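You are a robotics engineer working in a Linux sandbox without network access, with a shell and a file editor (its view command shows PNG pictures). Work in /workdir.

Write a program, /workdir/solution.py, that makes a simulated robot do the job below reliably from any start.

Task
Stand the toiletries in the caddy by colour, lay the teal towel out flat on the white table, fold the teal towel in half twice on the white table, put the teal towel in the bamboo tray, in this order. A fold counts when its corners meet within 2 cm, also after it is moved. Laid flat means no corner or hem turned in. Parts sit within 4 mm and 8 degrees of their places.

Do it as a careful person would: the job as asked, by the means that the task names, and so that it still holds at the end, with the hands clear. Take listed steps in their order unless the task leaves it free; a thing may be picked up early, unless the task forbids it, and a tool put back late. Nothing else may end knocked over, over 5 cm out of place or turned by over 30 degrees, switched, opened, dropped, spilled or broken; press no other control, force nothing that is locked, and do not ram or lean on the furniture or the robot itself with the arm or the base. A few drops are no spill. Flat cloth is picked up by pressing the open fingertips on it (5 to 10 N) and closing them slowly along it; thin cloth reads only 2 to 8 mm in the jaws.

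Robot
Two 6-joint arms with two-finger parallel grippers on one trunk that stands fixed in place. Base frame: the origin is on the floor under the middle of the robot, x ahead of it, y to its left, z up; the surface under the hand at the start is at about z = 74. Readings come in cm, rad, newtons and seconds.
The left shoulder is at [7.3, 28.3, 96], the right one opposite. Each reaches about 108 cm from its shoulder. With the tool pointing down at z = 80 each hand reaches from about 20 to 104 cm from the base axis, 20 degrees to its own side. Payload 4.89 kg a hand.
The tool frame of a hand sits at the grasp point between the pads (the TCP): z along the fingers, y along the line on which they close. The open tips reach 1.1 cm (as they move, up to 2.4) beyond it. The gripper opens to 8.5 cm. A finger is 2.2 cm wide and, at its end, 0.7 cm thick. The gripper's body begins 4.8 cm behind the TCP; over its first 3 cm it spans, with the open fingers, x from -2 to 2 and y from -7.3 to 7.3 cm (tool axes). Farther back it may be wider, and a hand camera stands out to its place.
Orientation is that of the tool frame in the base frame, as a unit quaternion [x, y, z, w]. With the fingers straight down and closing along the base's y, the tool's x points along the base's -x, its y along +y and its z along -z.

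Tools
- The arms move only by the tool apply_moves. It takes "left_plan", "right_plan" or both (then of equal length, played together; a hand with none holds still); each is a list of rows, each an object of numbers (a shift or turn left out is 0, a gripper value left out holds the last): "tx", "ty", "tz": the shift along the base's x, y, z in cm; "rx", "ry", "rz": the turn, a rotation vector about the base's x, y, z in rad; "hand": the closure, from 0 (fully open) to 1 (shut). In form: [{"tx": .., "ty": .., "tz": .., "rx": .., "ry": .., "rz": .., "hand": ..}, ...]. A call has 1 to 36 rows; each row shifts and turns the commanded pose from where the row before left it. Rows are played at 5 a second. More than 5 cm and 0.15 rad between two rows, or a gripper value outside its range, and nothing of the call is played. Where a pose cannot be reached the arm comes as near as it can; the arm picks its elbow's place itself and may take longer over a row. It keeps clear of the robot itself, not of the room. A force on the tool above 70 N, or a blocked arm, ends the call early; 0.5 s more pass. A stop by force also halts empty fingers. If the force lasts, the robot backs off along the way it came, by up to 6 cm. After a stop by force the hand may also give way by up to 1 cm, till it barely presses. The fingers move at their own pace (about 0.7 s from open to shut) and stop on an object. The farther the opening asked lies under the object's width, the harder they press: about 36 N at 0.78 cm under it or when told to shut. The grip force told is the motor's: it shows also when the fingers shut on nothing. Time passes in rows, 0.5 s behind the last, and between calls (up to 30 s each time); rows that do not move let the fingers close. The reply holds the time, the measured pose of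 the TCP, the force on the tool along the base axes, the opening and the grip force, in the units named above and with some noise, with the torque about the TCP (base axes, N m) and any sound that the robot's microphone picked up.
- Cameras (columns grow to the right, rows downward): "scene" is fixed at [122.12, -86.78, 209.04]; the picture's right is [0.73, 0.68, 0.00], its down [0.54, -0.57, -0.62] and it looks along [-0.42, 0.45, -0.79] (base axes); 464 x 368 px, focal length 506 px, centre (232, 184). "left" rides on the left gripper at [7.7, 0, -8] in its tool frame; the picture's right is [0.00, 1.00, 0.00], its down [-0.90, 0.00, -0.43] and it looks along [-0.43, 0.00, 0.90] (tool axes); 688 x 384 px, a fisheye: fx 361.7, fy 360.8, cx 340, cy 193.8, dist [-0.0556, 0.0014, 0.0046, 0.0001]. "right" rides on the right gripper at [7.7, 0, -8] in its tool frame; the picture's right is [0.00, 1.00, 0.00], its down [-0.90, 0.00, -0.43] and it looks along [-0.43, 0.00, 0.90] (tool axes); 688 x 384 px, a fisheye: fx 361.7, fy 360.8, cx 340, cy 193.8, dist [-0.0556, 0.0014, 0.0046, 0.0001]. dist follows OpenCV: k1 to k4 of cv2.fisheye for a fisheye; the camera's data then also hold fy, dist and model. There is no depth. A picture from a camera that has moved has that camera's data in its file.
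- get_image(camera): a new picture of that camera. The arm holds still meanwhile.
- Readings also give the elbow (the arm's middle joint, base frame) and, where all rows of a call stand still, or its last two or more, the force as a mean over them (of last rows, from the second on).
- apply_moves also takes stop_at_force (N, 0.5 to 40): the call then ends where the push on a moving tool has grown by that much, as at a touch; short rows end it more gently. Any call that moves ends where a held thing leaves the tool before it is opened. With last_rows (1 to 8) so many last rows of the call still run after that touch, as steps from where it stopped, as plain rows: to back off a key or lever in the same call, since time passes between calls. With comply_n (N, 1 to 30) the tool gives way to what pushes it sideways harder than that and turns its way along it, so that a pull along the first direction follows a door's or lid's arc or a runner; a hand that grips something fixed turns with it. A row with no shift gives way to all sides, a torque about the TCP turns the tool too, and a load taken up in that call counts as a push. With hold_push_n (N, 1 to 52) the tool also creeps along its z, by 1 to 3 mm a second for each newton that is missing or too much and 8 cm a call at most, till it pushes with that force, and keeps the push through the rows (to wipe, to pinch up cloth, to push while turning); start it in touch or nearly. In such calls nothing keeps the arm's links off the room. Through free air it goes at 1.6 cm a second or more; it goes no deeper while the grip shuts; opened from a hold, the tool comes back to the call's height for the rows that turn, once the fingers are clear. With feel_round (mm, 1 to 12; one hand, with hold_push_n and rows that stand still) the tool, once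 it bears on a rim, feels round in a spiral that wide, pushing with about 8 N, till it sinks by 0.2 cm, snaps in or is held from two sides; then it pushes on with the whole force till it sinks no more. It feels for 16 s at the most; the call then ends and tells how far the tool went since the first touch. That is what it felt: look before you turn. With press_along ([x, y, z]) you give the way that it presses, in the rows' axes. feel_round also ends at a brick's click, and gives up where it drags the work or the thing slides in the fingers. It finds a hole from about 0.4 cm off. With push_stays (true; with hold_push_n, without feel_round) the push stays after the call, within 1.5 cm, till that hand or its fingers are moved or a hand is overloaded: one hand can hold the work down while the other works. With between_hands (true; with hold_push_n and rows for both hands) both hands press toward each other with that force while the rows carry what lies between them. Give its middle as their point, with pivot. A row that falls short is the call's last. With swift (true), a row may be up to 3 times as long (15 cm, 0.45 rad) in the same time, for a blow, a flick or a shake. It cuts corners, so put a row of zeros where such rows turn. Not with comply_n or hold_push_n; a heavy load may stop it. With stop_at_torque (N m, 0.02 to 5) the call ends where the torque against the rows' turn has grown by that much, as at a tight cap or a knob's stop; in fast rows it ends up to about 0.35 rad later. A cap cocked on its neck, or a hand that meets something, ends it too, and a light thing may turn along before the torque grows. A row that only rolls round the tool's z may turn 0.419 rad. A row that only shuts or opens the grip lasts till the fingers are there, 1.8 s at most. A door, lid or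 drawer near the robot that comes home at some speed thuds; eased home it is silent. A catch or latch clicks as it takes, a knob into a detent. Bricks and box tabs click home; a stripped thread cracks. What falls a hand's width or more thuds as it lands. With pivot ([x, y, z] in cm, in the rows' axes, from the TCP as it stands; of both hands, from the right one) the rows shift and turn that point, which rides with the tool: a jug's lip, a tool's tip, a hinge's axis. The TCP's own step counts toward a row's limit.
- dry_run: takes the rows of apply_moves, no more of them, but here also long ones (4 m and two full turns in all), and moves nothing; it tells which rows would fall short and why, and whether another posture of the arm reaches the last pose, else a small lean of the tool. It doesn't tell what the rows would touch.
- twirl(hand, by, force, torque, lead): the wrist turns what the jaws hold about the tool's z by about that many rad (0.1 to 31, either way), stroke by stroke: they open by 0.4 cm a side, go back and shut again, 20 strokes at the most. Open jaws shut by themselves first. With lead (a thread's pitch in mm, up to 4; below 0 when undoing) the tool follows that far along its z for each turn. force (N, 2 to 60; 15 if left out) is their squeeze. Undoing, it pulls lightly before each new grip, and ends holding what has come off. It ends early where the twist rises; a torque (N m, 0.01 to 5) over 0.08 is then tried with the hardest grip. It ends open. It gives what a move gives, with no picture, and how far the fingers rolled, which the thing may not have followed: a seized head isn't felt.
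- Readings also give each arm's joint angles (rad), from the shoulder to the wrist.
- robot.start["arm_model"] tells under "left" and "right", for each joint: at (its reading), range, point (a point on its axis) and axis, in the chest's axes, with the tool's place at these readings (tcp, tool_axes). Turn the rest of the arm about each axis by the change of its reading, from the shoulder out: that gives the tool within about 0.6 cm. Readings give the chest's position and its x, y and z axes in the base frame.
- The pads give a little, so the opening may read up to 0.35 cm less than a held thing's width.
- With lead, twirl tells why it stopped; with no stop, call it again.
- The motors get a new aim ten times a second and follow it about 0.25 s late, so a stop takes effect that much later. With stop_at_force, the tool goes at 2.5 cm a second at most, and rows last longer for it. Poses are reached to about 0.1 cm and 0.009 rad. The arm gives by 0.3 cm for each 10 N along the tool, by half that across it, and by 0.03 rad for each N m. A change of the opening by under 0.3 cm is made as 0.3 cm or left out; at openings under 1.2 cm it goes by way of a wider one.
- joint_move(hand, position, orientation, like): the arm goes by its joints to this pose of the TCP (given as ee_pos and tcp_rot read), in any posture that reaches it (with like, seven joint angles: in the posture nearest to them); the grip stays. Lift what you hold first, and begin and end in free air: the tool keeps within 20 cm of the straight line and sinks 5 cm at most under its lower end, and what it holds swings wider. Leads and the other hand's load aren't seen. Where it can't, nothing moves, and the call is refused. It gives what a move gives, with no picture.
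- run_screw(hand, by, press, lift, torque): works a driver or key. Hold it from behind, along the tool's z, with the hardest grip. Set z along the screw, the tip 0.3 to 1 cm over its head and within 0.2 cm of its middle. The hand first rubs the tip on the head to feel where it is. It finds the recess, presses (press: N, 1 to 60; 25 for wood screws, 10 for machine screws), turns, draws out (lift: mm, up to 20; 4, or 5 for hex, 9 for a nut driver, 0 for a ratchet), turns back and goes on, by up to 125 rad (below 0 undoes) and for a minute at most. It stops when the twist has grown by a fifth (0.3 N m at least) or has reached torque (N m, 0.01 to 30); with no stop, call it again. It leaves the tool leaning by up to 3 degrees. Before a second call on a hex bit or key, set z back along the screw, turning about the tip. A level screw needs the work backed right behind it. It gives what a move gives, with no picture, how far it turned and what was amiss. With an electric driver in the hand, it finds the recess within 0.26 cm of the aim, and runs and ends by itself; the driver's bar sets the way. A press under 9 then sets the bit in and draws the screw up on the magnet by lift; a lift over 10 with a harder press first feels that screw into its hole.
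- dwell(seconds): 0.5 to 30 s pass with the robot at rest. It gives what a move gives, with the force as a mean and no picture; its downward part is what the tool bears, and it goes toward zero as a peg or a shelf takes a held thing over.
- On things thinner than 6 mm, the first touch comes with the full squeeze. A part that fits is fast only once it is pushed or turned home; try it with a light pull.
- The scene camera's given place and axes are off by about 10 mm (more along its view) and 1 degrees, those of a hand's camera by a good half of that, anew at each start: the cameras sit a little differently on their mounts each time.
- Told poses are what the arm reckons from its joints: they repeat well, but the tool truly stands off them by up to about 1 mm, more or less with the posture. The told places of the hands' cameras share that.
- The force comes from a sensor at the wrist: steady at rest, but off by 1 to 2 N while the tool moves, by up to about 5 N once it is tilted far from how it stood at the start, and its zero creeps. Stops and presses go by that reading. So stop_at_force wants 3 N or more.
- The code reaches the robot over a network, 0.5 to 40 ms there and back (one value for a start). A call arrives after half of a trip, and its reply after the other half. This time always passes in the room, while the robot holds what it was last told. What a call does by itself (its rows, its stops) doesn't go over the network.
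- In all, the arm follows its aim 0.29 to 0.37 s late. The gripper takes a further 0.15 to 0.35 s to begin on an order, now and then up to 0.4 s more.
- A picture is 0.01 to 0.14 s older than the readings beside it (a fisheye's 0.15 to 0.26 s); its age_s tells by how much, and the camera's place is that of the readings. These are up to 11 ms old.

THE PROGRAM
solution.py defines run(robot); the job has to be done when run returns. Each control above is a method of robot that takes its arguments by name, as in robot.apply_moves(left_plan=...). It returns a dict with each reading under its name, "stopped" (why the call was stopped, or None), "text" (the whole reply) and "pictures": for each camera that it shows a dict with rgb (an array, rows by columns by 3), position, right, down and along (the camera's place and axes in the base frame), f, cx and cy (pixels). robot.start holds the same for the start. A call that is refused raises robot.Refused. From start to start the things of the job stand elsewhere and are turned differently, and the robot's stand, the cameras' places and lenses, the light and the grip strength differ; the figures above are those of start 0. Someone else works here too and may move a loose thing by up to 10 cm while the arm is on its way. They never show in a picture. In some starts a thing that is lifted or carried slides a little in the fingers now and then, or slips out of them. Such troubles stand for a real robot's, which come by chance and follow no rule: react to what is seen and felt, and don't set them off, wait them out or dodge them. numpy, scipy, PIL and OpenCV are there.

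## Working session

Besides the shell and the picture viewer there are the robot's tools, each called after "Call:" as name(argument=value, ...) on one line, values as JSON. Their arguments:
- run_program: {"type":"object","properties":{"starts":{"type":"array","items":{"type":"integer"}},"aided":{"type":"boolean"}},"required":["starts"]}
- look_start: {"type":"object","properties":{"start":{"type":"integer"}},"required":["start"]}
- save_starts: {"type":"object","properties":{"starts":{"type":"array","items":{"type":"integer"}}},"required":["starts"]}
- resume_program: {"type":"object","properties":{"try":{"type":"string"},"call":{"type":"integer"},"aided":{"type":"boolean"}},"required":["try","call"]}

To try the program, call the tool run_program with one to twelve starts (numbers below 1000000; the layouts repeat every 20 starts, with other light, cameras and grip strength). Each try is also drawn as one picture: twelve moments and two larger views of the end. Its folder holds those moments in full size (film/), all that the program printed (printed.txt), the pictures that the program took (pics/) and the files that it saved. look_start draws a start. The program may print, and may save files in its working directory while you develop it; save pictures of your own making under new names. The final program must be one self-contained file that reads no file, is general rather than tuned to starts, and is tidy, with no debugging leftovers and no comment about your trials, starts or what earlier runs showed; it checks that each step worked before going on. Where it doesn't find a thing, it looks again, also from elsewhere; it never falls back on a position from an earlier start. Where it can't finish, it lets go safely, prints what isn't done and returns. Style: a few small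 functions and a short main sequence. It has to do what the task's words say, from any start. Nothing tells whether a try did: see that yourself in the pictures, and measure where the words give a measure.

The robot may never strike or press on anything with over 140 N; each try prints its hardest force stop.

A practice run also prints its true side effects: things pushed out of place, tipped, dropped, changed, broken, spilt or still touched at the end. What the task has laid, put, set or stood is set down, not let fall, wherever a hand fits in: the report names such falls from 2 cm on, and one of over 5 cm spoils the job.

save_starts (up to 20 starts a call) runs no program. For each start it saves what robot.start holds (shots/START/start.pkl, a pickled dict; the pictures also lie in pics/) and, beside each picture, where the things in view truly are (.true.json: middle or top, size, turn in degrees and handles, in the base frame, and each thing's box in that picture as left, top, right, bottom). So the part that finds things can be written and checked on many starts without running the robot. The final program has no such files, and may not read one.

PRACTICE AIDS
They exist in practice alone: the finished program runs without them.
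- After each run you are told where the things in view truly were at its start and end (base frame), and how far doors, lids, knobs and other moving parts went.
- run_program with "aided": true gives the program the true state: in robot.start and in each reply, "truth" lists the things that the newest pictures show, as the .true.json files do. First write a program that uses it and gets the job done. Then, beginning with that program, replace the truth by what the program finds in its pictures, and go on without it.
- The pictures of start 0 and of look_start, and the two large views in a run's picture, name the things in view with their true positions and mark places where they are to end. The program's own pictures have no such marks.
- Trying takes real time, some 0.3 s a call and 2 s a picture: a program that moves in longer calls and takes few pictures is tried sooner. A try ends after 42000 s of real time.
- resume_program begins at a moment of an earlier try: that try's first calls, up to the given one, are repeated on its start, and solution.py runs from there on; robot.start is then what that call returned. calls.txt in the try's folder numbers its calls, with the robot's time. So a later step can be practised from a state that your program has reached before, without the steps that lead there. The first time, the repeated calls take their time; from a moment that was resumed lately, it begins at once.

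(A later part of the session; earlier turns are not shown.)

```bash
cd /workdir && cat dev/build.sh dev/head.py dev/dbg.py dev/main_x7.py; echo ------; cat dev/fold8.py | head -80; echo -----; cat dev/main_r3.py dev/br.sh; cat dev/mkres2.py
```

```text
#!/bin/sh
# usage: build.sh [extra files]  -> solution.py ; also dev/lib.py (sources only)
cd /workdir; cat src/*.py > dev/lib.py; cat src/*.py "$@" > solution.py
import json, pickle, gzip
def which():
    c = _S['T']['caddy']['centre']
    return int(np.argmin([norm(np.subtract(c[:2], p)) for p in _CADDIES]))
_X = {'on': False, 'u': 0.0, 'v': 1, 'order': [0, 1, 2, 3], 'id': '', 'par': {}}
def rec(tag, **more):
    t = _S['T']['teal towel']; C = towel_truth()[_X['order']]
    R = np.c_[turned(C[:, :2] - C[0, :2], -_X['u']) * [1, _X['v']], C[:, 2] - 74]
    log(tag, R.round(1).tolist(), t['lies_open'], t['top_z'], more or '')
    with open('rec.jsonl', 'a') as f: print(json.dumps(dict(id=_X['id'], call=_S['n'], tag=tag.strip(), R=R.round(2).tolist(), C=C.tolist(), u=float(_X['u']), open=t['lies_open'], top=t['top_z'], par=_X['par'], **more), default=lambda x: np.asarray(x).tolist()), file=f)
def keep(arms, view, hand, tag):
    with gzip.open(f"v_{_X['id']}_{tag}.pkz", 'wb') as f: pickle.dump(dict(pic=view.picture, mount=arms.mount[hand], C=towel_truth()[_X['order']], pose=dict(arms.pose), tray=arms.room.tray), f)
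def DEBUG(arms, tag, hands, **more):
    if _X['on']:
        v = arms.look(hands[0], 0.5); rec(_X['on'] + tag.strip(), w=[arms.width(h) for h in hands], g=[arms.reply[h + '_grip_force'] for h in hands], pose=[arms.pose[h].round(2) for h in hands], **more); keep(arms, v, hands[0], _X['on'] + tag.strip())
def box(cloth):
    r = cloth.rectangle()
    if r is None: r = cv2.boxPoints(cv2.minAreaRect(cloth.outline.astype(np.float32))).astype(float)
    return r
def frame_of(corners, length):
    k = min(range(2), key=lambda k: abs(sides(corners)[[k, k + 2]].mean() - length))
    a, b, c, d = np.roll(corners, -k, 0)
    return (a + d) / 2, (b + c) / 2, (a + b) / 2, (c + d) / 2
def run_in(room, across):
    way = room.tray[2] + np.pi / 2 * across
    return way + np.pi * (unit(way) @ (room.tray[:2] - (room.low + room.high) / 2) < 0)
def close_ups(arms, cloth, f):
    C = towel_truth()[_X['order']]; c = C[:2 if f == 1 else 4].mean(0); hand = LEFT if c[1] > 0 else RIGHT; yaw = heading(cloth.middle - c[:2])
    arms.travel({h: ASIDE[h] for h in BOTH if h != hand})
    for k, (turn, pitch, distance) in enumerate(((0, -0.4, 24), (0, 0.3, 22))[:1 if f == 1 else 2]):
        keep(arms, arms.inspect(hand, c, distance, wrap(yaw + turn), pitch, floor=80), hand, f'{f}close{k}')


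# ---- dev only
import time as _time, traceback as _tb
np.set_printoptions(precision=2, suppress=True, linewidth=220)
_NAMES = {'teal': 'shampoo miniature', 'orange': 'shower gel miniature', 'purple': 'lotion miniature', 'yellow': 'after-sun miniature', 'pink': 'wrapped soap'}
_S = {'T': {}, 't': 0, 'n': 0, 't0': _time.time(), 'pic': 0}
class _Spy:
    def __init__(s, r):
        s._r = r; s.start = r.start; s.Refused = r.Refused; s._note(r.start)
    def _note(s, rep):
        if isinstance(rep, dict):
            _S['t'] = rep.get('time', _S['t'])
            for t in rep.get('truth') or []: _S['T'].setdefault(t['name'], {}).update(t)
    def __getattr__(s, k):
        f = getattr(s._r, k)
        def g(*a, **kw):
            rep = f(*a, **kw); _S['n'] += 1; s._note(rep)
            if k == 'apply_moves' and rep.get('stopped') and 'stop_at_force' not in kw: log('!! stopped', rep['stopped'])
            return rep
        return g
def log(*a):
    with open('log.txt', 'a') as f: print(f"{_S['n']}/{_S['t']:.0f}", *[(np.round(x, 2) if isinstance(x, float) else [int(v) for v in x] if isinstance(x, list) and x and isinstance(x[0], np.integer) else x) for x in a], file=f)
def caddy_error(c):
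    t = _S['T'].get('caddy')
    return t and np.r_[c[:2] - t['centre'][:2], np.degrees(wrap(c[2] - np.radians(t['yaw'])))]
def item_error(it):
    t = _S['T'].get(_NAMES[it.name])
    return t and (str(np.round(it.middle() - t['centre'], 2)) + (f" tilt{t['tilt']}" if t['tilt'] else ''))
def truth_offset(name):
    t, c = _S['T'].get(_NAMES[name]), _S['T'].get('caddy')
    return t and c and (np.r_[turned(np.subtract(t['centre'][:2], c['centre'][:2]), -np.radians(c['yaw'])) - [PLACES[name], 0], t['foot_top_z'][0] - 74], t['tilt'], (t['yaw'] - c['yaw']) % 180 if name == 'pink' else '')
def towel_truth():
    t = _S['T'].get('teal towel')
    return t and np.array(t['own_corners'])
_run = run
def run(robot):
    try: _run(_Spy(robot))
    except Exception: log(_tb.format_exc()); print('EXC', _tb.format_exc()[-300:])
    log('wall', round(_time.time() - _S['t0']))
def track(stage, centre, e, d0, d):
    if 'teal towel' not in _S['T']: return
    C = towel_truth()[:, :2] - centre
    if stage == 1: _X.update(order=sorted(range(4), key=lambda k: (C[k] @ e > 0, C[k] @ d0 < 0)), u=heading(-d), v=1); _X['o1'] = _X['order']
    else:
        o = _X['o1']
        if C[o[0]] @ d0 < 0: o = o[2:] + o[:2]
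        _X.update(order=[o[1], o[0], o[2], o[3]], u=heading(-d0), v=np.sign(turned(-d0, np.pi / 2) @ C.mean(0))); rec('2before', mid=float(C.mean(0) @ -d0)); _X['u'] = heading(-d)
def stretches(room, hang, breadth, here, extra, across=None):
    options = free_stretches(room, hang + 3, breadth); options = options[options[:, 3] > 3]; options[:, 3] = extra; options[:, 4] -= 0.1 * norm(options[:, :2] - here)
    if across is not None:
        h = run_in(room, across); goal = room.tray[:2] - (TRAY_SIZE[across] / 2 + 3 + 0.7 * (hang + 3)) * unit(h)
        mid = options[:, :2] + 8 * unit(options[:, 2]); h1 = heading(goal - mid)
        options[:, 4] -= 0.6 * (np.abs(wrap(h1 - options[:, 2])) + np.abs(wrap(h - h1)))
    return options
def fold_b(arms, cloth, X, stage, Q, closed):
    opening = Q['opening']
    p, q, m, n = frame_of(box(cloth), TOWEL[X if stage == 1 else 1 - X]); e = unit(heading(n - m)); u = unit(heading(q - p))
    points = [m + Q['inset'] * e, n - Q['inset'] * e] if norm(n - m) > 18 else [(m + n) / 2 - Q['hem'] * e * np.sign(e @ closed)]
    hang = norm(q - p) / 2 - opening / 2 + 0.5; z = LOW + hang + 2
    options = stretches(arms.room, hang, norm(n - m), (m + n) / 2, 3, X if stage == 2 else None)
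    plan = plan_lay(arms, points, heading(u) + np.pi / 2, opening, (options, heading(u), np.pi, 1.1, hang, (z + 0.5, z, TABLE_Z + 2.2)))
    if not plan: return None
    poses, ways = plan; hands = list(ways); w = ways[hands[0]]; d = unit(heading(w[-1] - w[3])); track(stage, (m + n) / 2, e, turned(d, w[0, 3] - w[3, 3]), d)
    if not pinch(arms, cloth, poses, opening, Q['force'], 40, Q['gap']): return False
    if stage == 2:
        DEBUG(arms, 'pinched', hands); arms.move({h: ways[h][:1] for h in hands}, step=2.0); arms.robot.dwell(seconds=1.0); u2 = _X['u']; _X['u'] += w[0, 3] - w[3, 3]; DEBUG(arms, 'up', hands); _X['u'] = u2
    arms.move({h: ways[h][:4] for h in hands}, step=2.5)
    if len(hands) == 2 and holds_cloth(arms, hands) and stage == 1: stretch(arms)
    ways = {h: ways[h] + posed((arms.pose[h] - ways[h][3])[:2]) for h in hands}
    arms.robot.dwell(seconds=1.0); arms.move({h: ways[h][4:] for h in hands}, step=1.5); DEBUG(arms, 'down', hands)
    held = holds_cloth(arms, hands); release(arms, hands, 3.4)
    return held and d
def fold_f(arms, cloth, X, Q, closed):
    opening, gap = Q['opening'], Q['gap']; inset = opening / 2 + 0.7 + Q['margin']; reach = inset + opening / 2
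    p, q, m, n = frame_of(box(cloth), TOWEL[1 - X]); L = norm(q - p); a = L / 2 - 1.25; L2 = L - reach - a; apex = TABLE_Z + L2 + 0.5; z = LOW + L - reach + 1.5
    options = stretches(arms.room, a + 2, norm(n - m), (m + n) / 2, Q['extra'], X); best = unit(options[options[:, 4].argmax(), 2]); plan = None
    for p, q in sorted([(p, q), (q, p)], key=lambda pq: (pq[0] - pq[1]) @ best):
        u = unit(heading(q - p)); e = turned(u, np.pi / 2); half = norm(n - m) / 2 - Q['side']
        points = [p + inset * u + s * half * e for s in ((1, -1) if X else (0,))]
        plan = plan_lay(arms, points, heading(u) + np.pi / 2, opening, (options, heading(u), 2 * np.pi, 0, a + 2, (z, z, apex)))
        if plan: break
    if not plan: return None
    poses, ways = plan; hands = list(ways); w = ways[hands[0]]; d = unit(heading(w[-1] - w[3])); track(2, (m + n) / 2, e, u, d); truth = 'teal towel' in _S['T']
    mid = lambda: np.mean([arms.pose[h][:3] for h in hands], 0)
    side = (towel_truth()[_X['order']][2:, :2].mean(0) - p) @ e if truth else 0
    if not pinch(arms, cloth, poses, opening, Q['force'], 40, gap): return False
    u2 = _X['u']; _X['u'] = heading(-u); DEBUG(arms, 'pinched', hands); _X['u'] = u2
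    arms.move({h: ways[h][:4] for h in hands}, step=2.5); arms.robot.dwell(seconds=1.5); DEBUG(arms, 'up', hands)
    arms.move({h: ways[h][4:] for h in hands}, step=1.8); DEBUG(arms, 'half', hands)
    end = towel_truth()[_X['order']][:2, :2].mean(0) - side * turned(d, np.pi / 2) if truth else mid()[:2] - (a + 3) * d
    now = mid(); log('   end', turned(end - now[:2], -heading(d)), a)
    if norm(end + (a + 3) * d - now[:2]) > 8: end = now[:2] - (a + 3) * d
    top, goal = lifted(end + (a + 1.4) * d, apex), lifted(end + (reach - max(gap, 0.8) / 2) * d, TABLE_Z + 3.2)
    s = np.linspace(0, 1, 6); k = Q['arc']; path = top + np.c_[(1 - k) * s + k * np.sin(s * np.pi / 2), (1 - k) * s + k * np.sin(s * np.pi / 2), (1 - k) * s + k * (1 - np.cos(s * np.pi / 2))] * (goal - top)
    arms.move({h: arms.pose[h] + posed((path - now)[:, :2], (path - now)[:, 2]) for h in hands}, step=1.5); DEBUG(arms, 'down', hands, end=end)
    widths = [gap] * 3 + list(np.linspace(max(gap + 0.4, 1.2), opening + 0.4, int(1.5 * opening) + 2))
    if Q['smooth']:
        for h in hands: arms.move({h: [at_height(arms.pose[h], TABLE_Z + 1.4)]}, step=0.4, stop_at_force=3.5)
        arms.grip(hands, widths, -Q['smooth'] * d, hold_push_n=3, press_along=[0, 0, -1])
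    else:
        arms.move({h: [at_height(arms.pose[h], TABLE_Z + 2.5)] for h in hands}); arms.grip(hands, widths, -0.5 * d)
    arms.grip(hands, widths[-1:]); log('   opened at', [arms.pose[h][2] for h in hands]); arms.move({h: way_out(arms.pose[h]) for h in hands}, step=2.0)
    return d
def scoop_pose(A, yaw, w, roll):
    axes = tool_axes(posed([0, 0], 0, yaw, 0, roll))
    return np.r_[A - np.sign(roll) * w / 2 * axes[:, 1] + 1.3 * (w / OPEN) ** 2.5 * axes[:, 2], yaw, 0, roll]
def stroke(arms, hand, poses, widths):
    rows, arms.aim[hand] = arms.rows(hand, poses); arms.pose[hand] = np.array(poses[-1])
    for r, w in zip(rows, list(widths[1:]) + [widths[-1]]): r['hand'] = closure(w)
    arms.note(arms.robot.apply_moves(**{hand + '_plan': rows}), [hand])
def scoop_way(A, yaw, sense, floor, opening, gap, R):
    widths = np.r_[opening, np.linspace(opening, gap, int((opening - gap) / 0.33) + 1)]; shape = np.maximum(widths, 1.0)
    rolls = np.minimum(np.arcsin(np.clip((A[2] - floor - 0.12) / (shape + 0.7), 0.02, 1)), R)
    return np.array([scoop_pose(A, yaw, w, sense * r) for w, r in zip(shape, rolls)]), widths
def carry(arms, cloth, closed, across, Q):
    room = arms.room; deep = Q['d']; opening = deep + 1.0
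    tray = find_tray(room, [arms.inspect(RIGHT, lifted(room.tray[:2], TABLE_Z), 40)]); room.tray = room.tray if tray is None else tray
    c = box(cloth); k = max(range(4), key=lambda k: unit(heading(c[k - 1] + c[k] - c[k - 2] - c[k - 3])) @ closed)
    front, back = (c[k - 1] + c[k]) / 2, (c[k - 2] + c[k - 3]) / 2; h0 = heading(front - back)
    rel = turned(cloth.outline - front, -h0); near = (np.abs(rel[:, 1]) < 1.5) & (rel[:, 0] > -4)
    if near.any(): front = front + rel[near, 0].max() * unit(h0)
    length = norm(front - back); inset = deep - 0.4; arm = 0.7 * length - inset; h2 = run_in(room, across); half = TRAY_SIZE[across] / 2; A = lifted(front - deep * unit(h0), 75.7); found = []
    for style in (Q['path'], 'hang' if Q['path'] == 'drag' else 'drag'):
      for R in [r for r in (0.8, 0.6, 0.35) if r <= Q['R']]:
        for sense, turn in itertools.product((1, -1), (0, 1, -1)):
            yaw = h0 + sense * np.pi / 2 + 2 * np.pi * turn; poses = scoop_way(A, yaw, sense, TABLE_Z, opening, 0, R)[0]
            if min(arms.clearance({RIGHT: np.array([raised(poses[0], 8), poses[0]])}, opening, ASIDE), arms.clearance({RIGHT: poses[[-2, -1]]}, 1.5, ASIDE)) < 0.3: continue
            if style == 'drag':
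                t0 = front - 0.7 * length * unit(h0); t1 = room.tray[:2] - (half + 3 + 0.7 * length) * unit(h2)
                h1 = h0 + wrap(heading(t1 - t0) - h0) * (norm(t1 - t0) > 3); h3 = h1 + wrap(h2 - h1); goal = room.tray[:2] + (length / 2 - inset - 0.5) * unit(h3)
                z = 77.5; pts = [[*(t0 + arm * unit(a)), z, a] for a in np.linspace(h0, h1, 9)] + [[*(t1 + arm * unit(a)), z, a] for a in np.linspace(h1, h3, 9)]
                pts = np.array(pts + [[*(t1 + (arm + 1) * unit(h3)), 80, h3], [*(goal - 4 * unit(h3)), 80, h3], [*goal, 77.2, h3]])
                way = posed(pts[:, :2], pts[:, 2], pts[:, 3] - h0 + yaw, 0, sense * R); gap = min(arms.clearance({RIGHT: way}, 2, ASIDE), 2)
                if gap > 0.3: found.append((gap - 0.01 * abs(yaw), style, R, sense, yaw, way, h3))
            else:
                hang = length - deep + 0.5; z = LOW + hang + 4.5; extra = Q['extra']
                options = np.array([[*(room.tray[:2] + (length / 2 - inset - hang - extra) * unit(h)), wrap(h), extra, 0] for h in (h2, h2 + np.pi)])
                ways = plan_drawing(arms, {RIGHT: poses[-1]}, options, h0, 2 * np.pi, R / 0.65, hang, (z, z, 77.2))
                if ways: w = ways[RIGHT]; found.append((-abs(w[-1, 3] - yaw) - 0.01 * abs(yaw), style, R, sense, yaw, np.vstack([w[:4], raised(w[3], -3), w[4:] - np.outer([1.8, 0.75, 0], posed([0, 0], 1))]), h0 + w[-1, 3] - yaw))
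        if found: break
      if found: break
    if not found: return None
    _, style, R, sense, yaw, way, h3 = max(found, key=lambda f: f[0]); log('   carryplan', style, R, way[[0, -1]].round(1).tolist()); _X['u'] = h0 + np.pi
    if 'teal towel' in _S['T']: rec('3before', style=style, roll=R, turn=h3 - h0)
    first = scoop_pose(A, yaw, opening, sense * 0.03)
    arms.travel({RIGHT: at_height(first, HOVER), LEFT: ASIDE[LEFT]}, floor=HOVER + 3, width=opening)
    if cloth.drift(table_view(arms, RIGHT), first[:2])[1] > 70: return False
    arms.move({RIGHT: [at_height(first, 79)]}); arms.move({RIGHT: [raised(first, -0.8)]}, step=0.3, stop_at_force=5)
    A[2] += arms.pose[RIGHT][2] - first[2]; log('   stack', A[2] - 74, arms.force(RIGHT)); A[2] = min(A[2], 76.3) - Q['press']
    poses, widths = scoop_way(A, yaw, sense, TABLE_Z, opening, Q['gap'], R)
    arms.move({RIGHT: [scoop_pose(A, yaw, opening, r) for r in np.linspace(sense * 0.03, poses[0, 5], 4)]}); f0 = arms.force(RIGHT)
    stroke(arms, RIGHT, poses, widths); arms.grip([RIGHT], widths[-1:]); DEBUG(arms, 'pinched', [RIGHT], f=[f0, arms.force(RIGHT)], stack=A[2] - 74)
    cut = 18 if style == 'drag' else 5
    arms.move({RIGHT: [raised(arms.pose[RIGHT], 1.2), *way[:cut]]}, step=2.0); _X['u'] = h3 + np.pi; arms.robot.dwell(seconds=1.0); DEBUG(arms, 'runin', [RIGHT])
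    arms.move({RIGHT: way[cut:]}, step=1.5)
    B = lifted(way[-1, :2] - 0.4 * unit(h3), A[2] + 0.5 + Q['press']); poses, widths = scoop_way(B, way[-1, 3], sense, TRAY_FLOOR + 0.1, opening - 0.3, Q['gap'], R)
    arms.move({RIGHT: [raised(poses[-1], 0.4 * (Q['release'] == 'plain'))]}, step=0.7); DEBUG(arms, 'in', [RIGHT], f=arms.force(RIGHT))
    if Q['release'] == 'plain': release(arms, [RIGHT], 3.4)
    else:
        stroke(arms, RIGHT, poses[::-1], widths[::-1]); log('   reversed', arms.force(RIGHT), arms.reply['stopped']); arms.move({RIGHT: way_out(arms.pose[RIGHT])}, step=2.0)
    return unit(h3)
N = 84
def params(i):
    pick = lambda j, opts: opts[np.random.default_rng(j + 100 * (i % 7)).permutation(12)[i // 7 % 12] % len(opts)]
    kind = ('FY', 'BYc', 'FX', 'BYh', 'FY', 'BX', 'FX')[i % 7]
    Q2 = (dict(opening=pick(1, (5, 6.5, 8)), force=pick(2, (6, 10)), gap=pick(3, (1.25, 1.7)), inset=2.6, hem=3.2 * (kind == 'BYh')) if kind[0] == 'B' else
          dict(opening=pick(1, (4.6, 6)), force=pick(2, (7, 10)), gap=pick(3, (0, 1.25, 1.25, 1.6)), margin=pick(4, (0.3, 1.3)), side=pick(5, (2.4, 4)), extra=3, arc=pick(6, (0, 0.5)), smooth=pick(7, (0, 0.5, 0.5))))
    return dict(kind=kind, X=int(kind[1] == 'X'), Q1=dict(opening=4.6, force=7, inset=1.8, gap=0), Q2=Q2,
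                Q3=dict(d=pick(10, (2.2, 3.2, 4.5, 6.5)), R=pick(11, (0.35, 0.8)), gap=pick(12, (0, 1.25)), path=pick(13, ('drag', 'hang')), release=pick(14, ('plain', 'reverse')), extra=1.5, press=0.1))
def cycle(arms, i):
    let_go_at = np.zeros((0, 2)); P = params(i); _X.update(on=False, id=i, par=P); log('PAR', i, P); X = P['X']
    for tries in range(14):
        cloth = see_towel(arms); r = cloth.rectangle(); log('SEEN', _S['T']['teal towel']['lies_open'], None if r is None else sides(r))
        if r is not None and (np.sort(sides(r)) > np.repeat(TOWEL, 2) - 1.0 - 0.8 * (tries > 3)).all(): break
        let_go_at = spread(arms, cloth, let_go_at, tries)
    else: return
    u = None; _X['order'] = [0, 1, 2, 3]; rec('0done', box=sides(r).round(1), tries=tries)
    for f, z in ((1, 74.7), (2, 75.2), (3, 75.7)):
        _X['on'] = str(f)
        for _ in range(2):
            Q = P[f'Q{f}']; v = carry(arms, cloth, u, X, Q) if f == 3 else fold_f(arms, cloth, X, Q, u) if f == 2 and P['kind'][0] == 'F' else fold_b(arms, cloth, X, f, Q, u)
            cloth = see_towel(arms, z); rec(f'{f}done' if v is not False and v is not None else f'{f}failed', area=round(cloth.area), box=sides(box(cloth)).round(1), rect=cloth.rectangle() is not None)
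            np.save(f'o_{i}_{f}.npy', cloth.outline)
            if v is not False: break
        if v is None or v is False: return
        u = v; C = towel_truth()[_X['order']][:, :2]
        if f == 1 and max(norm(C[0] - C[1]), norm(C[2] - C[3])) > 3 or f == 2 and np.ptp(C, axis=0).max() > 8: return
        if f > 1: close_ups(arms, cloth, f)
def run(robot):
    arms = Arms(robot, Room()); room = arms.room
    survey(arms); n = which()
    try: stand_toiletries(arms)
    except Trouble as e: log('TROUBLE', e)
    room.posts.pop("towel", None)
    for k in range(N // 12):
        try: cycle(arms, (n + 8) % 20 % 12 + 12 * k)
        except Exception as e: log('TROUBLE', _tb.format_exc()); release(arms, BOTH)
        if _time.time() - _S['t0'] > 9000: break
------
def g1(a): return ' '.join(f'{v:.1f}' for v in np.ravel(a))
def edge_frame(cloth, toward):
    c = box(cloth); k = max(range(4), key=lambda k: unit(heading(c[k - 1] + c[k] - c[k - 2] - c[k - 3])) @ toward)
    c = np.roll(c, 1 - k, 0)
    return c if turned(c[1] - c[0], -heading(toward))[1] > 0 else c[[1, 0, 3, 2]]   # front right, front left, back left, back right
def fold(arms, cloth, stage, Q, closed):
    opening = Q['opening']; c = box(cloth)
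    toward = unit(heading(np.roll(c, -1, 0) - c)[sides(c).argmax()]) if stage == 1 else turned(closed, np.pi / 2 * Q.get('hand', 1))
    a, b, c, d = edge_frame(cloth, toward); m, n = (a + d) / 2, (b + c) / 2; e = unit(heading(n - m)); u = (a + b - c - d) / 2
    points = [m + Q['inset'][0] * e, n - Q['inset'][1] * e]; hang = norm(u) / 2 - opening / 2 + 0.5 * stage
    for extra in (Q['extra'], 5):
        options = free_stretches(arms.room, hang, norm(n - m), [extra]); options[:, 4] -= 0.05 * norm(options[:, :2] - (m + n) / 2)
        heights = TABLE_Z + np.r_[[hang + 3] * 4, np.minimum(hang - [0, 1.4, 0, 0], 2.2 + 0.75 * (1 - DRAWN[4:]) * (hang + extra))]
        if Q.get('edge'):
            ys = np.arange(-25, 25, 2.5); options = np.array([[arms.room.low[0] - 3, y, 0, 17, 0] for y in ys]); options[:, 4] = np.minimum(arms.room.free_gap(options[:, None, :2] + [[10, -11], [10, 0], [10, 11], [20, -11], [20, 11]]).min(1), 4) - 0.02 * np.abs(ys)
        if plan := plan_lay(arms, points, heading(u) + np.pi / 2, opening, (options, heading(u), stage * np.pi, Q['pre'] + (Q['roll'] - Q['pre']) * DRAWN ** 2, heights)): break
    else: return None
    poses, ways = plan; hands = list(ways); w = ways[hands[0]]; d = unit(heading(w[-1] - w[3])); d0 = turned(d, w[0, 3] - w[3, 3]); track(stage, (m + n) / 2, e, d0, d)
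    poses = {h: poses[h] - posed((Q['shift'] + Q['skew'] * np.sign(turned(poses[h][:2] - (m + n) / 2, -heading(d0))[1])) * d0) for h in hands}
    if not pinch(arms, cloth, poses, opening, Q['force'], 40, Q['gap']): return False
    ways = {h: ways[h] + posed(np.array([turned((arms.pose[h] - ways[h][0])[:2], t) for t in ways[h][:, 3] - ways[h][0, 3]])) for h in hands}
    arms.move({h: ways[h][:4] for h in hands}, step=2.5)
    if holds_cloth(arms, hands) and stage == 1: stretch(arms)
    ways = {h: ways[h] + posed((arms.pose[h] - ways[h][3])[:2]) for h in hands}
    arms.robot.dwell(seconds=1.0); DEBUG(arms, 'up', hands)
    for k, steps in enumerate(Q.get('path', [])):
        arms.move({h: [np.r_[ways[h][3, :2] + s * d, 74 + z, ways[h][3, 3:5], r * np.sin(ways[h][3, 3] - heading(d))] for s, z, r in steps] for h in hands}, step=1.5); DEBUG(arms, f'p{k}', hands)
    if 'path' not in Q: arms.move({h: ways[h][4:] for h in hands}, step=1.5); DEBUG(arms, 'down', hands, extra=extra)
    held = holds_cloth(arms, hands); release(arms, hands, 3.8)
    return held and d
def track(stage, centre, e, d0, d):
    if 'teal towel' not in _S['T']: return
    C = towel_truth()[:, :2] - centre
    if stage == 1: _X.update(order=sorted(range(4), key=lambda k: (C[k] @ turned(d0, np.pi / 2) > 0, C[k] @ d0 < 0)), u=heading(-d), v=1); _X['o1'] = _X['order']
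    else:
        o = _X['o1']
        if C[o[0]] @ d0 < 0: o = o[2:] + o[:2]
        _X.update(order=[o[1], o[0], o[2], o[3]], u=heading(-d0), v=np.sign(turned(-d0, np.pi / 2) @ C.mean(0))); rec('2before', mid=float(C.mean(0) @ -d0)); _X['u'] = heading(-d)
def scoop_pose(A, yaw, w, roll):
    axes = tool_axes(posed([0, 0], 0, yaw, 0, roll))
    return np.r_[A - np.sign(roll) * w / 2 * axes[:, 1] + 1.3 * (w / OPEN) ** 2.5 * axes[:, 2], yaw, 0, roll]
def stroke(arms, hand, poses, widths):
    rows, arms.aim[hand] = arms.rows(hand, poses); arms.pose[hand] = np.array(poses[-1])
    for r, w in zip(rows, list(widths[1:]) + [widths[-1]]): r['hand'] = closure(w)
    arms.note(arms.robot.apply_moves(**{hand + '_plan': rows}), [hand])
def scoop_way(A, yaw, sense, floor, opening, gap, R):
    widths = np.r_[opening, np.linspace(opening, gap, int((opening - gap) / 0.33) + 1)]; shape = np.maximum(widths, 1.0)
    rolls = np.minimum(np.arcsin(np.clip((A[2] - floor - 0.12) / (shape + 0.7), 0.02, 1)), R)
    return np.array([scoop_pose(A, yaw, w, sense * r) for w, r in zip(shape, rolls)]), widths
def carry(arms, cloth, closed, hem, Q):
    room = arms.room; deep = Q['d']; opening = deep + 1.0; R = Q['R']
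    tray = find_tray(room, [arms.inspect(RIGHT, lifted(room.tray[:2], TABLE_Z), 40)]); room.tray = room.tray if tray is None else tray
    a, b, c, d = edge_frame(cloth, hem); front, back = (a + b) / 2, (c + d) / 2; h0 = heading(front - back); length = norm(front - back)
    aside = -Q['aside'] * np.sign(turned(closed, -h0)[1]); front = front + aside * unit(h0 + np.pi / 2)
    rel = turned(cloth.outline - front, -h0); near = (np.abs(rel[:, 1]) < 1.5) & (rel[:, 0] > -4)
    if near.any(): front = front + rel[near, 0].max() * unit(h0)
    A = lifted(front - deep * unit(h0), 75.7); found = []; hang = length - deep + 0.3; extra = Q['extra']
    options = np.array([[*(room.tray[:2] + (-length / 2 - extra + Q['ahead']) * unit(h) + aside * unit(h + np.pi / 2)), wrap(h), hang + extra, 0] for h in room.tray[2] + np.array([0, np.pi])])
    heights = TRAY_FLOOR + np.r_[[hang + 5] * 4, hang + 0.5, 2.2 + 0.95 * (1 - DRAWN[5:]) * (hang + extra)]
    for sense, turn in itertools.product((1, -1), (0, 1, -1)):
        yaw = h0 + sense * np.pi / 2 + 2 * np.pi * turn; poses = scoop_way(A, yaw, sense, TABLE_Z, opening, 0, R)[0]
        if min(arms.clearance({RIGHT: np.array([raised(poses[0], 8), poses[0]])}, opening, ASIDE), arms.clearance({RIGHT: poses[[-2, -1]]}, 1.5, ASIDE)) < 0.3: continue
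        ways = plan_drawing(arms, {RIGHT: poses[-1]}, options, h0, 2 * np.pi, np.r_[[Q['hangroll']] * 5, Q['hangroll'] + (Q['roll'] - Q['hangroll']) * DRAWN[5:] ** 2], heights)
        if ways: w = ways[RIGHT]; found.append((-abs(w[-1, 3] - yaw) - 0.01 * abs(yaw), sense, yaw, w))
    if not found: return None
    _, sense, yaw, way = max(found, key=lambda f: f[0]); turn = way[-1, 3] - yaw
    if 'teal towel' in _S['T']: rec('3before', turn=turn)
    first = scoop_pose(A, yaw, opening, sense * 0.03)
    arms.travel({RIGHT: at_height(first, HOVER), LEFT: ASIDE[LEFT]}, floor=HOVER + 3, width=opening)
    if cloth.drift(table_view(arms, RIGHT), first[:2])[1] > 70: return False
    arms.move({RIGHT: [at_height(first, 79)]}); arms.move({RIGHT: [raised(first, -0.8)]}, step=0.3, stop_at_force=5)
    A[2] += arms.pose[RIGHT][2] - first[2]; log('   stack', A[2] - 74, arms.force(RIGHT)); A[2] = min(A[2], 76.3) - 0.1
    poses, widths = scoop_way(A, yaw, sense, TABLE_Z, opening, Q['gap'], R)
    arms.move({RIGHT: [scoop_pose(A, yaw, opening, r) for r in np.linspace(sense * 0.03, poses[0, 5], 4)]}); f0 = arms.force(RIGHT)
    stroke(arms, RIGHT, poses, widths); arms.grip([RIGHT], widths[-1:]); DEBUG(arms, 'pinched', [RIGHT], f=[f0, arms.force(RIGHT)], stack=A[2] - 74)
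    lift = [raised(arms.pose[RIGHT], 1.2), at_height(arms.pose[RIGHT], 82) - posed(Q['back'] * 4 * unit(h0)), way[0] - posed(Q['back'] * (hang - 3) * unit(h0))]
    arms.move({RIGHT: [*lift, way[3]]}, step=2.0); _X['u'] += turn; arms.robot.dwell(seconds=1.5); DEBUG(arms, 'up', [RIGHT])
    arms.move({RIGHT: way[4:]}, step=1.5); DEBUG(arms, 'in', [RIGHT]); release(arms, [RIGHT], 3.4)
    return turned(closed, turn)
def strokes(arms, ways, widths):
-----
_rec = rec
def rec(tag, **more):
    _rec(tag, **more); C = towel_truth()[_X['order']]; R = np.c_[turned(C[:, :2] - C[0, :2], -_X['u']) * [1, _X['v']], C[:, 2] - 74]
    if tag[1:] not in ('before', 'down'): print(tag, 'x', g1(R[1:, 0]), 'y', g1(R[1:, 1]), 'z', g1(R[:, 2]), 'g', g1(more.get('g', [])))
def run(robot):
    arms = resumed(robot); cloth = see_towel(arms, 74.7); closed = unit(1.83); C = towel_truth(); a = np.argsort(C[:, 0]); low = lambda p: sorted(p, key=lambda k: C[k, 2]); _X['o1'] = low(a[:2]) + low(a[2:])
    _X['on'] = '2'; d = fold_a(arms, cloth, Q2, closed) if 'd' in Q2 else fold(arms, cloth, 2, Q2, closed); 
    if not Q3: arms.grip(BOTH, [OPEN]); arms.travel(WATCHING); arms.look(RIGHT); rec('2done'); close_ups(arms, cloth, 2); return
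    cloth = see_towel(arms, 75.2); rec('2done')
    _X['on'] = '3'; print(carry(arms, cloth, d, turned(d, np.pi / 2 * Q2['hand']), Q3)); cloth = see_towel(arms, 75.7); rec('3done'); close_ups(arms, cloth, 3)
sh dev/build.sh dev/caddies.py dev/head.py dev/res.py dev/fold8.py dev/q.py dev/main_r3.py dev/dbg.py; python -m py_compile solution.py
import sys,re,numpy as np; sys.path.insert(0,'/workdir/dev')
from data import truth
run,s=sys.argv[1],int(sys.argv[2]); T=truth(s%20); m={}
for l in open(f'/workdir/runs/{run}_start{s}/log.txt'):
    if ' cal ' in l:
        a=[np.array(x.split(),float) for x in re.findall(r'\[([^\],]*)\]',l)[:2]]; m[l.split()[2]]=np.r_[a[0],np.radians(a[1])].round(4).tolist()
print(f'''
def resumed(robot):
    room = Room(); arms = Arms(robot, room); robot.get_image(camera='scene')
    tb = np.array({T['white table']['top'][:2]}); room.low, room.high = tb - [34, 59], tb + [34, 59]
    set_caddy(room, np.array({[*T['caddy']['centre'][:2],float(np.radians(T['caddy']['yaw']))]})); room.posts['vase'] = np.array([[*(tb + [25, 45]), 7, 89.5]])
    room.tray = np.r_[tb + [-15, -37.5], 0]; room.posts['tray'] = tray_posts(room.tray)
    for k in SIZES: remember(room, k, seat(room, k))
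    arms.mount = {{h: np.array(v) for h, v in {m}.items()}}
    return arms
''')
```

```bash
cd /workdir && cat src/c_view.py src/d_find.py
```

```text
# ---------------------------------------------------------------- pictures

COLOURS = {  # hue in degrees, its spread, and the saturation at a thing's outline
    "teal": (181, 22, 0.25), "orange": (19, 6.5, 0.42), "purple": (276, 24, 0.24), "yellow": (46, 8.5, 0.36),
    "pink": (340, 20, 0.20), "wood": (29.3, 5, 0.40), "bamboo": (36, 8, 0.20), "blue": (222, 12, 0.5),
}


def ramp(value, middle, width):
    return np.clip((value - middle) / width + 0.5, 0, 1)


class View:
    """A picture, with its colours balanced on the white table and its camera's mount corrected."""

    def __init__(self, picture, mount=None):
        self.picture = picture
        rgb = cv2.GaussianBlur(picture["rgb"].astype(np.float32), (0, 0), 0.7)
        some = rgb[::4, ::4].reshape(-1, 3)
        grey = some[(np.ptp(some, axis=1) < 0.25 * some.max(1)) & (some.max(1) > 60)]
        white = np.median(grey[grey.sum(1) >= np.median(grey.sum(1))], 0) if len(grey) > 200 else np.float32(150)
        self.rgb = rgb / white
        self.hue, self.saturation, self.value = cv2.split(cv2.cvtColor(self.rgb, cv2.COLOR_RGB2HSV))
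        self.clear = self.past_fingers() if "dist" in picture else np.ones_like(self.value)
        self.remount(np.zeros(6) if mount is None else mount)

    def past_fingers(self):
        """1 where the picture shows the room, 0 on the hand's own fingers and the lens's dark rim."""
        dark = (self.value < 0.24) & (self.saturation * self.value < 0.07)
        dark[:215, 45:-45] = False
        dark = cv2.morphologyEx(dark.astype(np.uint8), cv2.MORPH_OPEN, np.ones((3, 3)))
        labels = cv2.connectedComponents(dark)[1]
        own = np.isin(labels, labels[[0, -1]]) & (dark > 0)
        grey = (self.saturation < 0.2) & (self.value < 0.62)
        own |= grey & (cv2.morphologyEx(own.astype(np.uint8), cv2.MORPH_CLOSE, np.ones((1, 25))) > 0)
        return 1 - cv2.dilate(own.astype(np.float32), np.ones((5, 5)))

    def remount(self, mount):
        """Shift and turn the camera from its told place by mount, given in its own axes."""
        u, _, v = np.linalg.svd([self.picture[name] for name in ("right", "down", "along")])
        self.position = self.picture["position"] + mount[:3] @ u @ v
        self.axes = Rotation.from_rotvec(mount[3:]).as_matrix() @ u @ v

    def bend(self, angle):
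        k, a2 = self.picture["dist"], angle * angle
        return 1 + a2 * (k[0] + a2 * (k[1] + a2 * (k[2] + a2 * k[3])))

    def project(self, points):
        p, c = self.picture, (np.asarray(points, float) - self.position) @ self.axes.T
        if "dist" in p:
            aside = np.hypot(c[..., 0], c[..., 1]) + 1e-9
            angle = np.minimum(np.arctan2(aside, c[..., 2]), 1.5)
            scale = angle * self.bend(angle) / aside
        else:
            scale = 1 / np.maximum(c[..., 2], 1)
        return c[..., :2] * scale[..., None] * [p["f"], p.get("fy", p["f"])] + [p["cx"], p["cy"]]

    def on_plane(self, pixels, z):
        """Where the rays of these pixels meet the level plane at height z."""
        p = self.picture
        c = (np.asarray(pixels, float) - [p["cx"], p["cy"]]) / [p["f"], p.get("fy", p["f"])]
        if "dist" in p:
            angle = aside = norm(c) + 1e-9
            for _ in range(6):
                angle = aside / self.bend(angle)
            rays = lifted(c * (np.sin(angle) / aside)[..., None], np.cos(angle)) @ self.axes
        else:
            rays = lifted(c, 1) @ self.axes
        return self.position + rays * ((z - self.position[2]) / np.minimum(rays[..., 2], -1e-3))[..., None]

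    def colour(self, name):
        """How surely each pixel has this colour, from 0 to 1."""
        hue, spread, saturation = COLOURS[name]
        return (ramp(-np.abs(wrap(self.hue - hue, 360)), -spread, spread / 2) * ramp(self.value, 0.09, 0.06)
                * ramp(self.saturation, saturation, saturation))

    def tint(self, name):
        """How much of this colour each pixel holds; unlike colour(), it blends evenly across an edge."""
        return self.saturation * self.value * np.cos(np.radians(self.hue - COLOURS[name][0]))

    def sample(self, image, points):
        """The image's values at a two-dimensional array of points of the room; 0 outside the picture."""
        return pick(image, self.project(points))


def pick(image, pixels):
    pixels = pixels.astype(np.float32)
    return cv2.remap(image.astype(np.float32), pixels[..., 0], pixels[..., 1], cv2.INTER_LINEAR)


def evidence(views, name, points):
    """From -1 to 1 for each point: whether the views that see it find this colour there."""
    votes = sum(view.sample((2 * view.colour(name) - 1) * view.clear, points) for view in views)
    return votes / np.maximum(sum(view.sample(view.clear, points) for view in views), 1)


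def match_edges(view, name, pixels, outward, reach):
    """Where, within reach of these pixels, this colour ends toward outward; and for which that is clear."""
    offsets = np.arange(-reach - 2, reach + 2.1, 0.5)
    lines = pixels[:, None] + offsets[:, None] * outward[:, None]
    inside = np.max([pick(view.colour(name), lines - back * outward[:, None]) for back in (3, 6)], 0) > 0.5
    fall = -ndimage.gaussian_filter1d(pick(view.tint(name), lines), 2, axis=1, order=1)
    rows, peak = np.arange(len(pixels)), (fall * inside)[:, 4:-4].argmax(1) + 4
    a, b, c = (fall[rows, peak + k] for k in (-1, 0, 1))
    found = pixels + outward * (offsets[peak] + 0.25 * (a - c) / np.minimum(a - 2 * b + c, -1e-6))[:, None]
    free = pick(view.clear, found[:, None] + np.array([-3.0, 3.0])[:, None] * outward[:, None]).min(1) > 0.99
    return found, (b > 0.005) & (b >= np.maximum(a, c)) & inside[rows, peak] & free


def fit(misses, start, first, spread, scale, rounds=5):
    """Least squares on misses in pixels that discounts those beyond scale and keeps within about spread of first."""
    x = np.array(start, float)
    for _ in range(rounds):
        miss = misses(x)
        slopes = np.stack([misses(x + 0.01 * step) - miss for step in np.diag(spread)], 1) / 0.01
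        weighted = slopes.T / (1 + (miss / scale) ** 2) / 4
        x -= spread * np.linalg.solve(weighted @ slopes + np.eye(len(x)), weighted @ miss + (x - first) / spread)
    return x


def on_table(room, xy, margin=0.0):
    return ((xy[..., :2] > room.low + margin) & (xy[..., :2] < room.high - margin)).all(-1)


def in_box(xy, frame, size):
    """Which points lie in the rectangle of this size whose middle and direction are frame."""
    return (np.abs(turned(xy[..., :2] - frame[:2], -frame[2])) < np.asarray(size)[:2] / 2).all(-1)


def box_posts(frame, size, top, radius):
    """Posts that fill a box on the table."""
    along, across = (np.linspace(radius - s / 2, s / 2 - radius, int(s / radius)) for s in size[:2])
    xy = frame[:2] + turned(list(itertools.product(along, across)), frame[2])
    return lifted(lifted(xy, radius * 1.15), top)


def find_shape(room, views, name, z, pattern, angles, cell=0.4, reach=20):
    """Middle and direction at which a coloured shape, given as pattern(xy) from -1 to 1, fits best."""
    points = grid(room.low - reach, room.high + reach, cell)
    seen = evidence(views, name, lifted(points, z)) * on_table(room, points, -1)
    local, best = grid([-reach] * 2, [reach + cell / 2] * 2, cell), (0, np.zeros(3))
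    for angle in angles:
        shape = pattern(turned(local, -angle)).astype(np.float32)
        scores = cv2.matchTemplate(seen.astype(np.float32), shape, cv2.TM_CCORR) / np.abs(shape).sum()
        index = np.unravel_index(scores.argmax(), scores.shape)
        if scores[index] > best[0]:
            best = scores[index], np.r_[room.low + cell * np.array(index), angle]
    return best


# ---------------------------------------------------------------- the table and the tray

TABLE_SIZE = np.array([68.0, 118.0])
TRAY_SIZE, TRAY_FLOOR, TRAY_RIM = (29.0, 22.0), TABLE_Z + 0.5, TABLE_Z + 2.4


def find_table(room, views, cell=0.5):
    """Set the table's place from the four straight edges where white ends."""
    low, (depth, length) = np.array([10.0, -90.0]), (TABLE_SIZE / cell).astype(int)
    points = lifted(grid(low, [125, 90], cell), TABLE_Z)
    steps = counts = 0
    for view in views:
        seen = cv2.erode(view.sample(view.clear, points), np.ones((7, 7))) > 0.99
        white = ndimage.gaussian_filter(view.sample(view.rgb.min(2), points), 1)
        steps, counts = steps + np.clip(np.gradient(white), -0.03, 0.03) * seen, counts + seen
    ahead, aside = (ndimage.gaussian_filter(step / np.maximum(counts, 1), 1.5) for step in steps)
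    ahead, aside = (ahead[:-depth] - ahead[depth:]).cumsum(1), (aside[:, :-length] - aside[:, length:]).cumsum(0)
    scores = ahead[:, length:] - ahead[:, :-length] + aside[depth:] - aside[:-depth]
    room.low = low + cell * np.array(np.unravel_index(scores.argmax(), scores.shape))
    room.high = room.low + TABLE_SIZE


def find_tray(room, views):
    """The tray's middle and direction, or None."""
    def pattern(xy):
        inside, near = (in_box(xy, np.zeros(3), np.add(TRAY_SIZE, by)) for by in (0, 5))
        return 2.0 * inside - near - 0.8 * in_box(xy, np.zeros(3), np.subtract(TRAY_SIZE, 6))

    score, frame = find_shape(room, views, "bamboo", TRAY_RIM, pattern, np.radians(np.arange(-90, 90, 3)), reach=22)
    if score < 0.4:
        return None
    room.posts["tray"] = tray_posts(frame)
    return frame


def tray_posts(frame):
    """Thin posts along the tray's rim, and low ones that mark its floor as taken."""
    ends = np.array([[1, 1], [-1, 1], [-1, -1], [1, -1]]) * np.subtract(TRAY_SIZE, 0.8) / 2
    rim = frame[:2] + turned(np.linspace(ends, np.roll(ends, 1, 0), 18, endpoint=False).reshape(-1, 2), frame[2])
    return np.vstack([lifted(lifted(rim, 0.7), TRAY_RIM), box_posts(frame, TRAY_SIZE, TABLE_Z - 2, 3.0)])


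def find_vase(room, views):
    points = grid(room.low, room.high, 0.5)
    blue = ndimage.gaussian_filter(evidence(views, "blue", lifted(points, TABLE_Z + 6)) + 1, 6) / 2
    if blue.max() > 0.4:
        room.posts["vase"] = np.array([[*points[np.unravel_index(blue.argmax(), blue.shape)], 7.0, TABLE_Z + 15.5]])


# ---------------------------------------------------------------- finding the caddy

CADDY_SIZE, CADDY_TOP, CADDY_FLOOR = (25.6, 7.2), TABLE_Z + 3.6, TABLE_Z + 0.8
SOAP = "pink"
SIZES = {SOAP: (2.2, 4.8, 6.6), "yellow": (2.8, 2.8, 8.4), "purple": (3.0, 3.0, 8.8),
         "orange": (3.2, 3.2, 9.2), "teal": (3.6, 3.6, 10.0)}
PLACES = {SOAP: 10.0, "yellow": 5.0, "purple": 0.0, "orange": -5.0, "teal": -10.0}  # along the caddy
HOLES = [(PLACES[name], size[0] + 0.2) for name, size in SIZES.items() if name != SOAP]
SLOT = (2.4, 5.0)


def caddy_pattern(xy):
    holes = in_box(xy, np.array([PLACES[SOAP], 0, 0]), SLOT)
    for place, width in HOLES:
        holes |= norm(xy - [place, 0]) < width / 2
    return 2.0 * (in_box(xy, np.zeros(3), CADDY_SIZE) & ~holes) - in_box(xy, np.zeros(3), np.add(CADDY_SIZE, 2))


def caddy_edges():
    """Points on the edges of the caddy's top, in its own axes, and the directions that lead off the wood."""
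    ring = unit(np.arange(24) * np.pi / 12)
    edges = [np.c_[[place, 0] + ring * width / 2, -ring] for place, width in HOLES]
    for middle, size, sense in (((0, 0), CADDY_SIZE, 1), ((PLACES[SOAP], 0), SLOT, -1)):
        for normal in unit(np.arange(4) * np.pi / 2).round():
            length = np.abs(normal[::-1]) @ size
            along = np.linspace(0.4 - length / 2, length / 2 - 0.4, int(2 * length ** 0.8))[:, None] * normal[::-1]
            edges.append(np.c_[middle + normal * size / 2 + along, np.tile(sense * normal, (len(along), 1))])
    return np.split(np.vstack(edges), 2, axis=1)


def on_caddy(frame, xy, z=CADDY_TOP):
    return lifted(frame[:2] + turned(xy, frame[2]), z)


def match_caddy(view, frame, reach):
    """The caddy's edge points that the view shows, the pixels where they are, and the edges' normals there."""
    points, normals = caddy_edges()
    pixels, off, along = (view.project(on_caddy(frame, points + 0.01 * step))
                          for step in (0, normals, turned(normals, np.pi / 2)))
    outward = turned(along - pixels, np.pi / 2) / norm(along - pixels)[:, None]
    outward *= np.sign((outward * (off - pixels)).sum(1))[:, None]
    found, good = match_edges(view, "wood", pixels, outward, reach)
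    return points[good], found[good], outward[good]


def fit_caddy(views, frame, mount=None, reaches=(10, 4, 2)):
    """Fit the caddy's place, and the camera's mount if one is given, to the edges in the views.

    Returns the place, the mount, and for each view the number of edge points that fit.
    """
    def misses(x):
        if mount is not None:
            for view in views:
                view.remount(x[3:])
        return [((view.project(on_caddy(x[:3], points)) - found) * outward).sum(1)
                for view, (points, found, outward) in zip(views, matches)]

    x = first = np.r_[frame, [] if mount is None else mount]
    spread = np.array([3, 3, 0.3, 0.5, 0.5, 0.5, 0.01, 0.01, 0.01])[:len(x)]
    for reach in reaches:
        matches = [match_caddy(view, x[:3], reach) for view in views]
        x = fit(lambda x: np.concatenate(misses(x)), x, first, spread, reach / 4)
    return x[:3], x[3:], [(np.abs(m) < 1.5).sum() for m in misses(x)]


def find_caddy(room, views):
    """The caddy's middle and the direction of its slot, roughly, or None."""
    score, frame = find_shape(room, views, "wood", CADDY_TOP, caddy_pattern, np.radians(np.arange(0, 360, 4)), reach=16)
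    return frame if score > 0.25 else None


# ---------------------------------------------------------------- finding the toiletries

class Item:
    """A toiletry, named by its colour, with the middle of its foot and its own axes as columns."""

    seated = False

    def __init__(self, name, foot, axes):
        self.name, self.foot, self.axes, self.size = name, np.asarray(foot, float), axes, np.array(SIZES[name])

    def at(self, points):
        return self.foot + np.asarray(points) @ self.axes.T

    def middle(self):
        return self.at([0, 0, self.size[2] / 2])

    def stands(self):
        return self.axes[2, 2] > 0.9

    def corners(self):
        """Points that span its coloured part, in its own axes."""
        width, _, height = self.size
        if self.name == SOAP:
            return np.array(list(itertools.product((-0.5, 0.5), (-0.5, 0.5), (0, 1)))) * self.size
        rings = ((width / 2, 0), (width / 2, 0.68 * height), (1.0, 0.82 * height))
        return np.vstack([lifted(radius * unit(np.arange(32) * np.pi / 16), z) for radius, z in rings])

    def shifted(self, x):
        """The item moved over the table by x and y, and turned about its middle."""
        turn = Rotation.from_euler("z", x[2]).as_matrix()
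        return Item(self.name, self.middle() + lifted(x[:2], 0) + turn @ (self.foot - self.middle()), turn @ self.axes)

    def posts(self):
        long = max((0, 1), key=lambda k: self.size[k]) if self.stands() else 2
        radius, top = self.size[0] / 2, self.at(self.corners())[:, 2].max()
        reach = max(self.size[long] / 2 - radius, 0) * self.axes[:2, long]
        xy = self.middle()[:2] + np.outer((-1, 0, 1), reach)
        if self.stands():
            return lifted(lifted(xy, radius * (1.3 if self.name == SOAP else 1)), self.at([0, 0, self.size[2]])[2])
        return lifted(lifted(xy, self.size[1] * 0.6), top)


def outline(view, item):
    """Points on the item's outline in the view: in its own axes, their pixels, and the outward normals."""
    corners = item.corners()
    seen = (item.at(corners) - view.position) @ view.axes.T
    hull = cv2.convexHull(np.float32(seen[:, :2] / np.maximum(seen[:, 2:], 1)), returnPoints=False)[:, 0]
    ring = corners[np.r_[hull, hull[0]]]
    run = np.r_[0, norm(np.diff(view.project(item.at(ring)), axis=0)).cumsum()]
    points = np.stack([np.interp(np.linspace(0, run[-1], 90, endpoint=False), run, c) for c in ring.T], 1)
    pixels = view.project(item.at(points))
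    outward = turned(np.roll(pixels, -1, 0) - np.roll(pixels, 1, 0), -np.pi / 2)
    return points, pixels, outward / (norm(outward)[:, None] + 1e-9)


def fit_item(views, item, reaches=(14, 8, 4, 2)):
    """Fit a resting item to its outlines. Returns it and how well it explains the views, from 0 to 1."""
    def misses(x):
        return np.concatenate([((view.project(item.shifted(x).at(points)) - found) * outward).sum(1)
                               for view, points, found, outward in matches])

    x, spread = np.zeros(3), np.array([3, 3, 0.5 if item.name == SOAP or not item.stands() else 0.001])
    for reach in reaches:
        matches, spill = [], []
        for view in views:
            points, pixels, outward = outline(view, item.shifted(x))
            found, good = match_edges(view, item.name, pixels, outward, reach)
            matches.append((view, points[good], found[good], outward[good]))
            spill.append(pick(view.colour(item.name), (pixels + 4 * outward)[None]))
        x = fit(misses, x, 0, spread, reach / 3, 3)
    return item.shifted(x), (np.abs(misses(x)) < 1.6).sum() / np.size(spill) - np.mean(spill)


def resting_guesses(view, name, pixels):
    """The ways in which an item might stand or lie so as to show in these pixels."""
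    width, depth, height = SIZES[name]
    xy = view.on_plane(pixels.mean(0), TABLE_Z + (0.5 if name == SOAP else 0.42) * height)[:2]
    for yaw in np.arange(6 if name == SOAP else 1) * np.pi / 6:
        yield Item(name, [*xy, TABLE_Z], Rotation.from_euler("z", yaw).as_matrix())
    for roll, thick in ((0, width), (np.pi / 2, depth))[:2 if name == SOAP else 1]:
        flat = view.on_plane(pixels, TABLE_Z + thick / 2)
        long = np.linalg.eigh(np.cov(flat[:, :2].T))[1][:, 1]
        vivid = np.cov(flat[:, :2] @ long, view.saturation[tuple(pixels[:, ::-1].astype(int).T)])[0, 1]
        for sense in (np.sign(vivid),) if name == SOAP else (1, -1):  # the soap is pale toward its foot
            axes = Rotation.from_euler("zyz", [roll, np.pi / 2, heading(sense * long)]).as_matrix()
            yield Item(name, flat.mean(0) - (0.5 if name == SOAP else 0.38) * height * axes[:, 2], axes)


def find_item(room, view, name):
    """The toiletry of this colour on the table as the view shows it, or None, and how well it fits."""
    mask = (view.colour(name) * view.clear > 0.5).astype(np.uint8)
    mask = cv2.morphologyEx(cv2.morphologyEx(mask, cv2.MORPH_OPEN, np.ones((3, 3))), cv2.MORPH_CLOSE, np.ones((9, 9)))
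    count, labels, stats, middles = cv2.connectedComponentsWithStats(mask)
    spots = view.on_plane(middles, TABLE_Z + 3)
    areas = stats[:, 4] * (norm(spots - view.position) / view.picture["f"]) ** 2
    likely = on_table(room, spots, -1) & (areas > 3) & (areas < 70) & ~in_box(spots, room.caddy, CADDY_SIZE)
    best = None, 0.3
    for label in [k for k in np.argsort(-areas) if k and likely[k]][:3]:
        for guess in resting_guesses(view, name, np.argwhere(labels == label)[:, ::-1].astype(float)):
            item, score = fit_item([view], guess)
            score -= 0.0 if item.stands() else 0.08
            if score > best[1] and not in_box(item.middle(), room.caddy, np.add(CADDY_SIZE, 1)):
                best = item, score
    return best


def right_way_round(views, bottle):
    """The lying bottle as it is or end for end, whichever fits better and has a brighter place for its white cap."""
    cap = np.outer((0.88, 0.92, 0.96), [0, 0, bottle.size[2]])[None]
    other = Item(bottle.name, bottle.at([0, 0, 0.8 * bottle.size[2]]), bottle.axes * [1, -1, -1])
    items, scores = zip(*(fit_item(views, guess) for guess in (bottle, other)))
    bright = [np.mean([view.sample(view.rgb.min(2), item.at(cap) + 0.7 * UP) for view in views]) for item in items]
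    return items[np.argmax(np.add(scores, np.multiply(0.4, bright)))]
```

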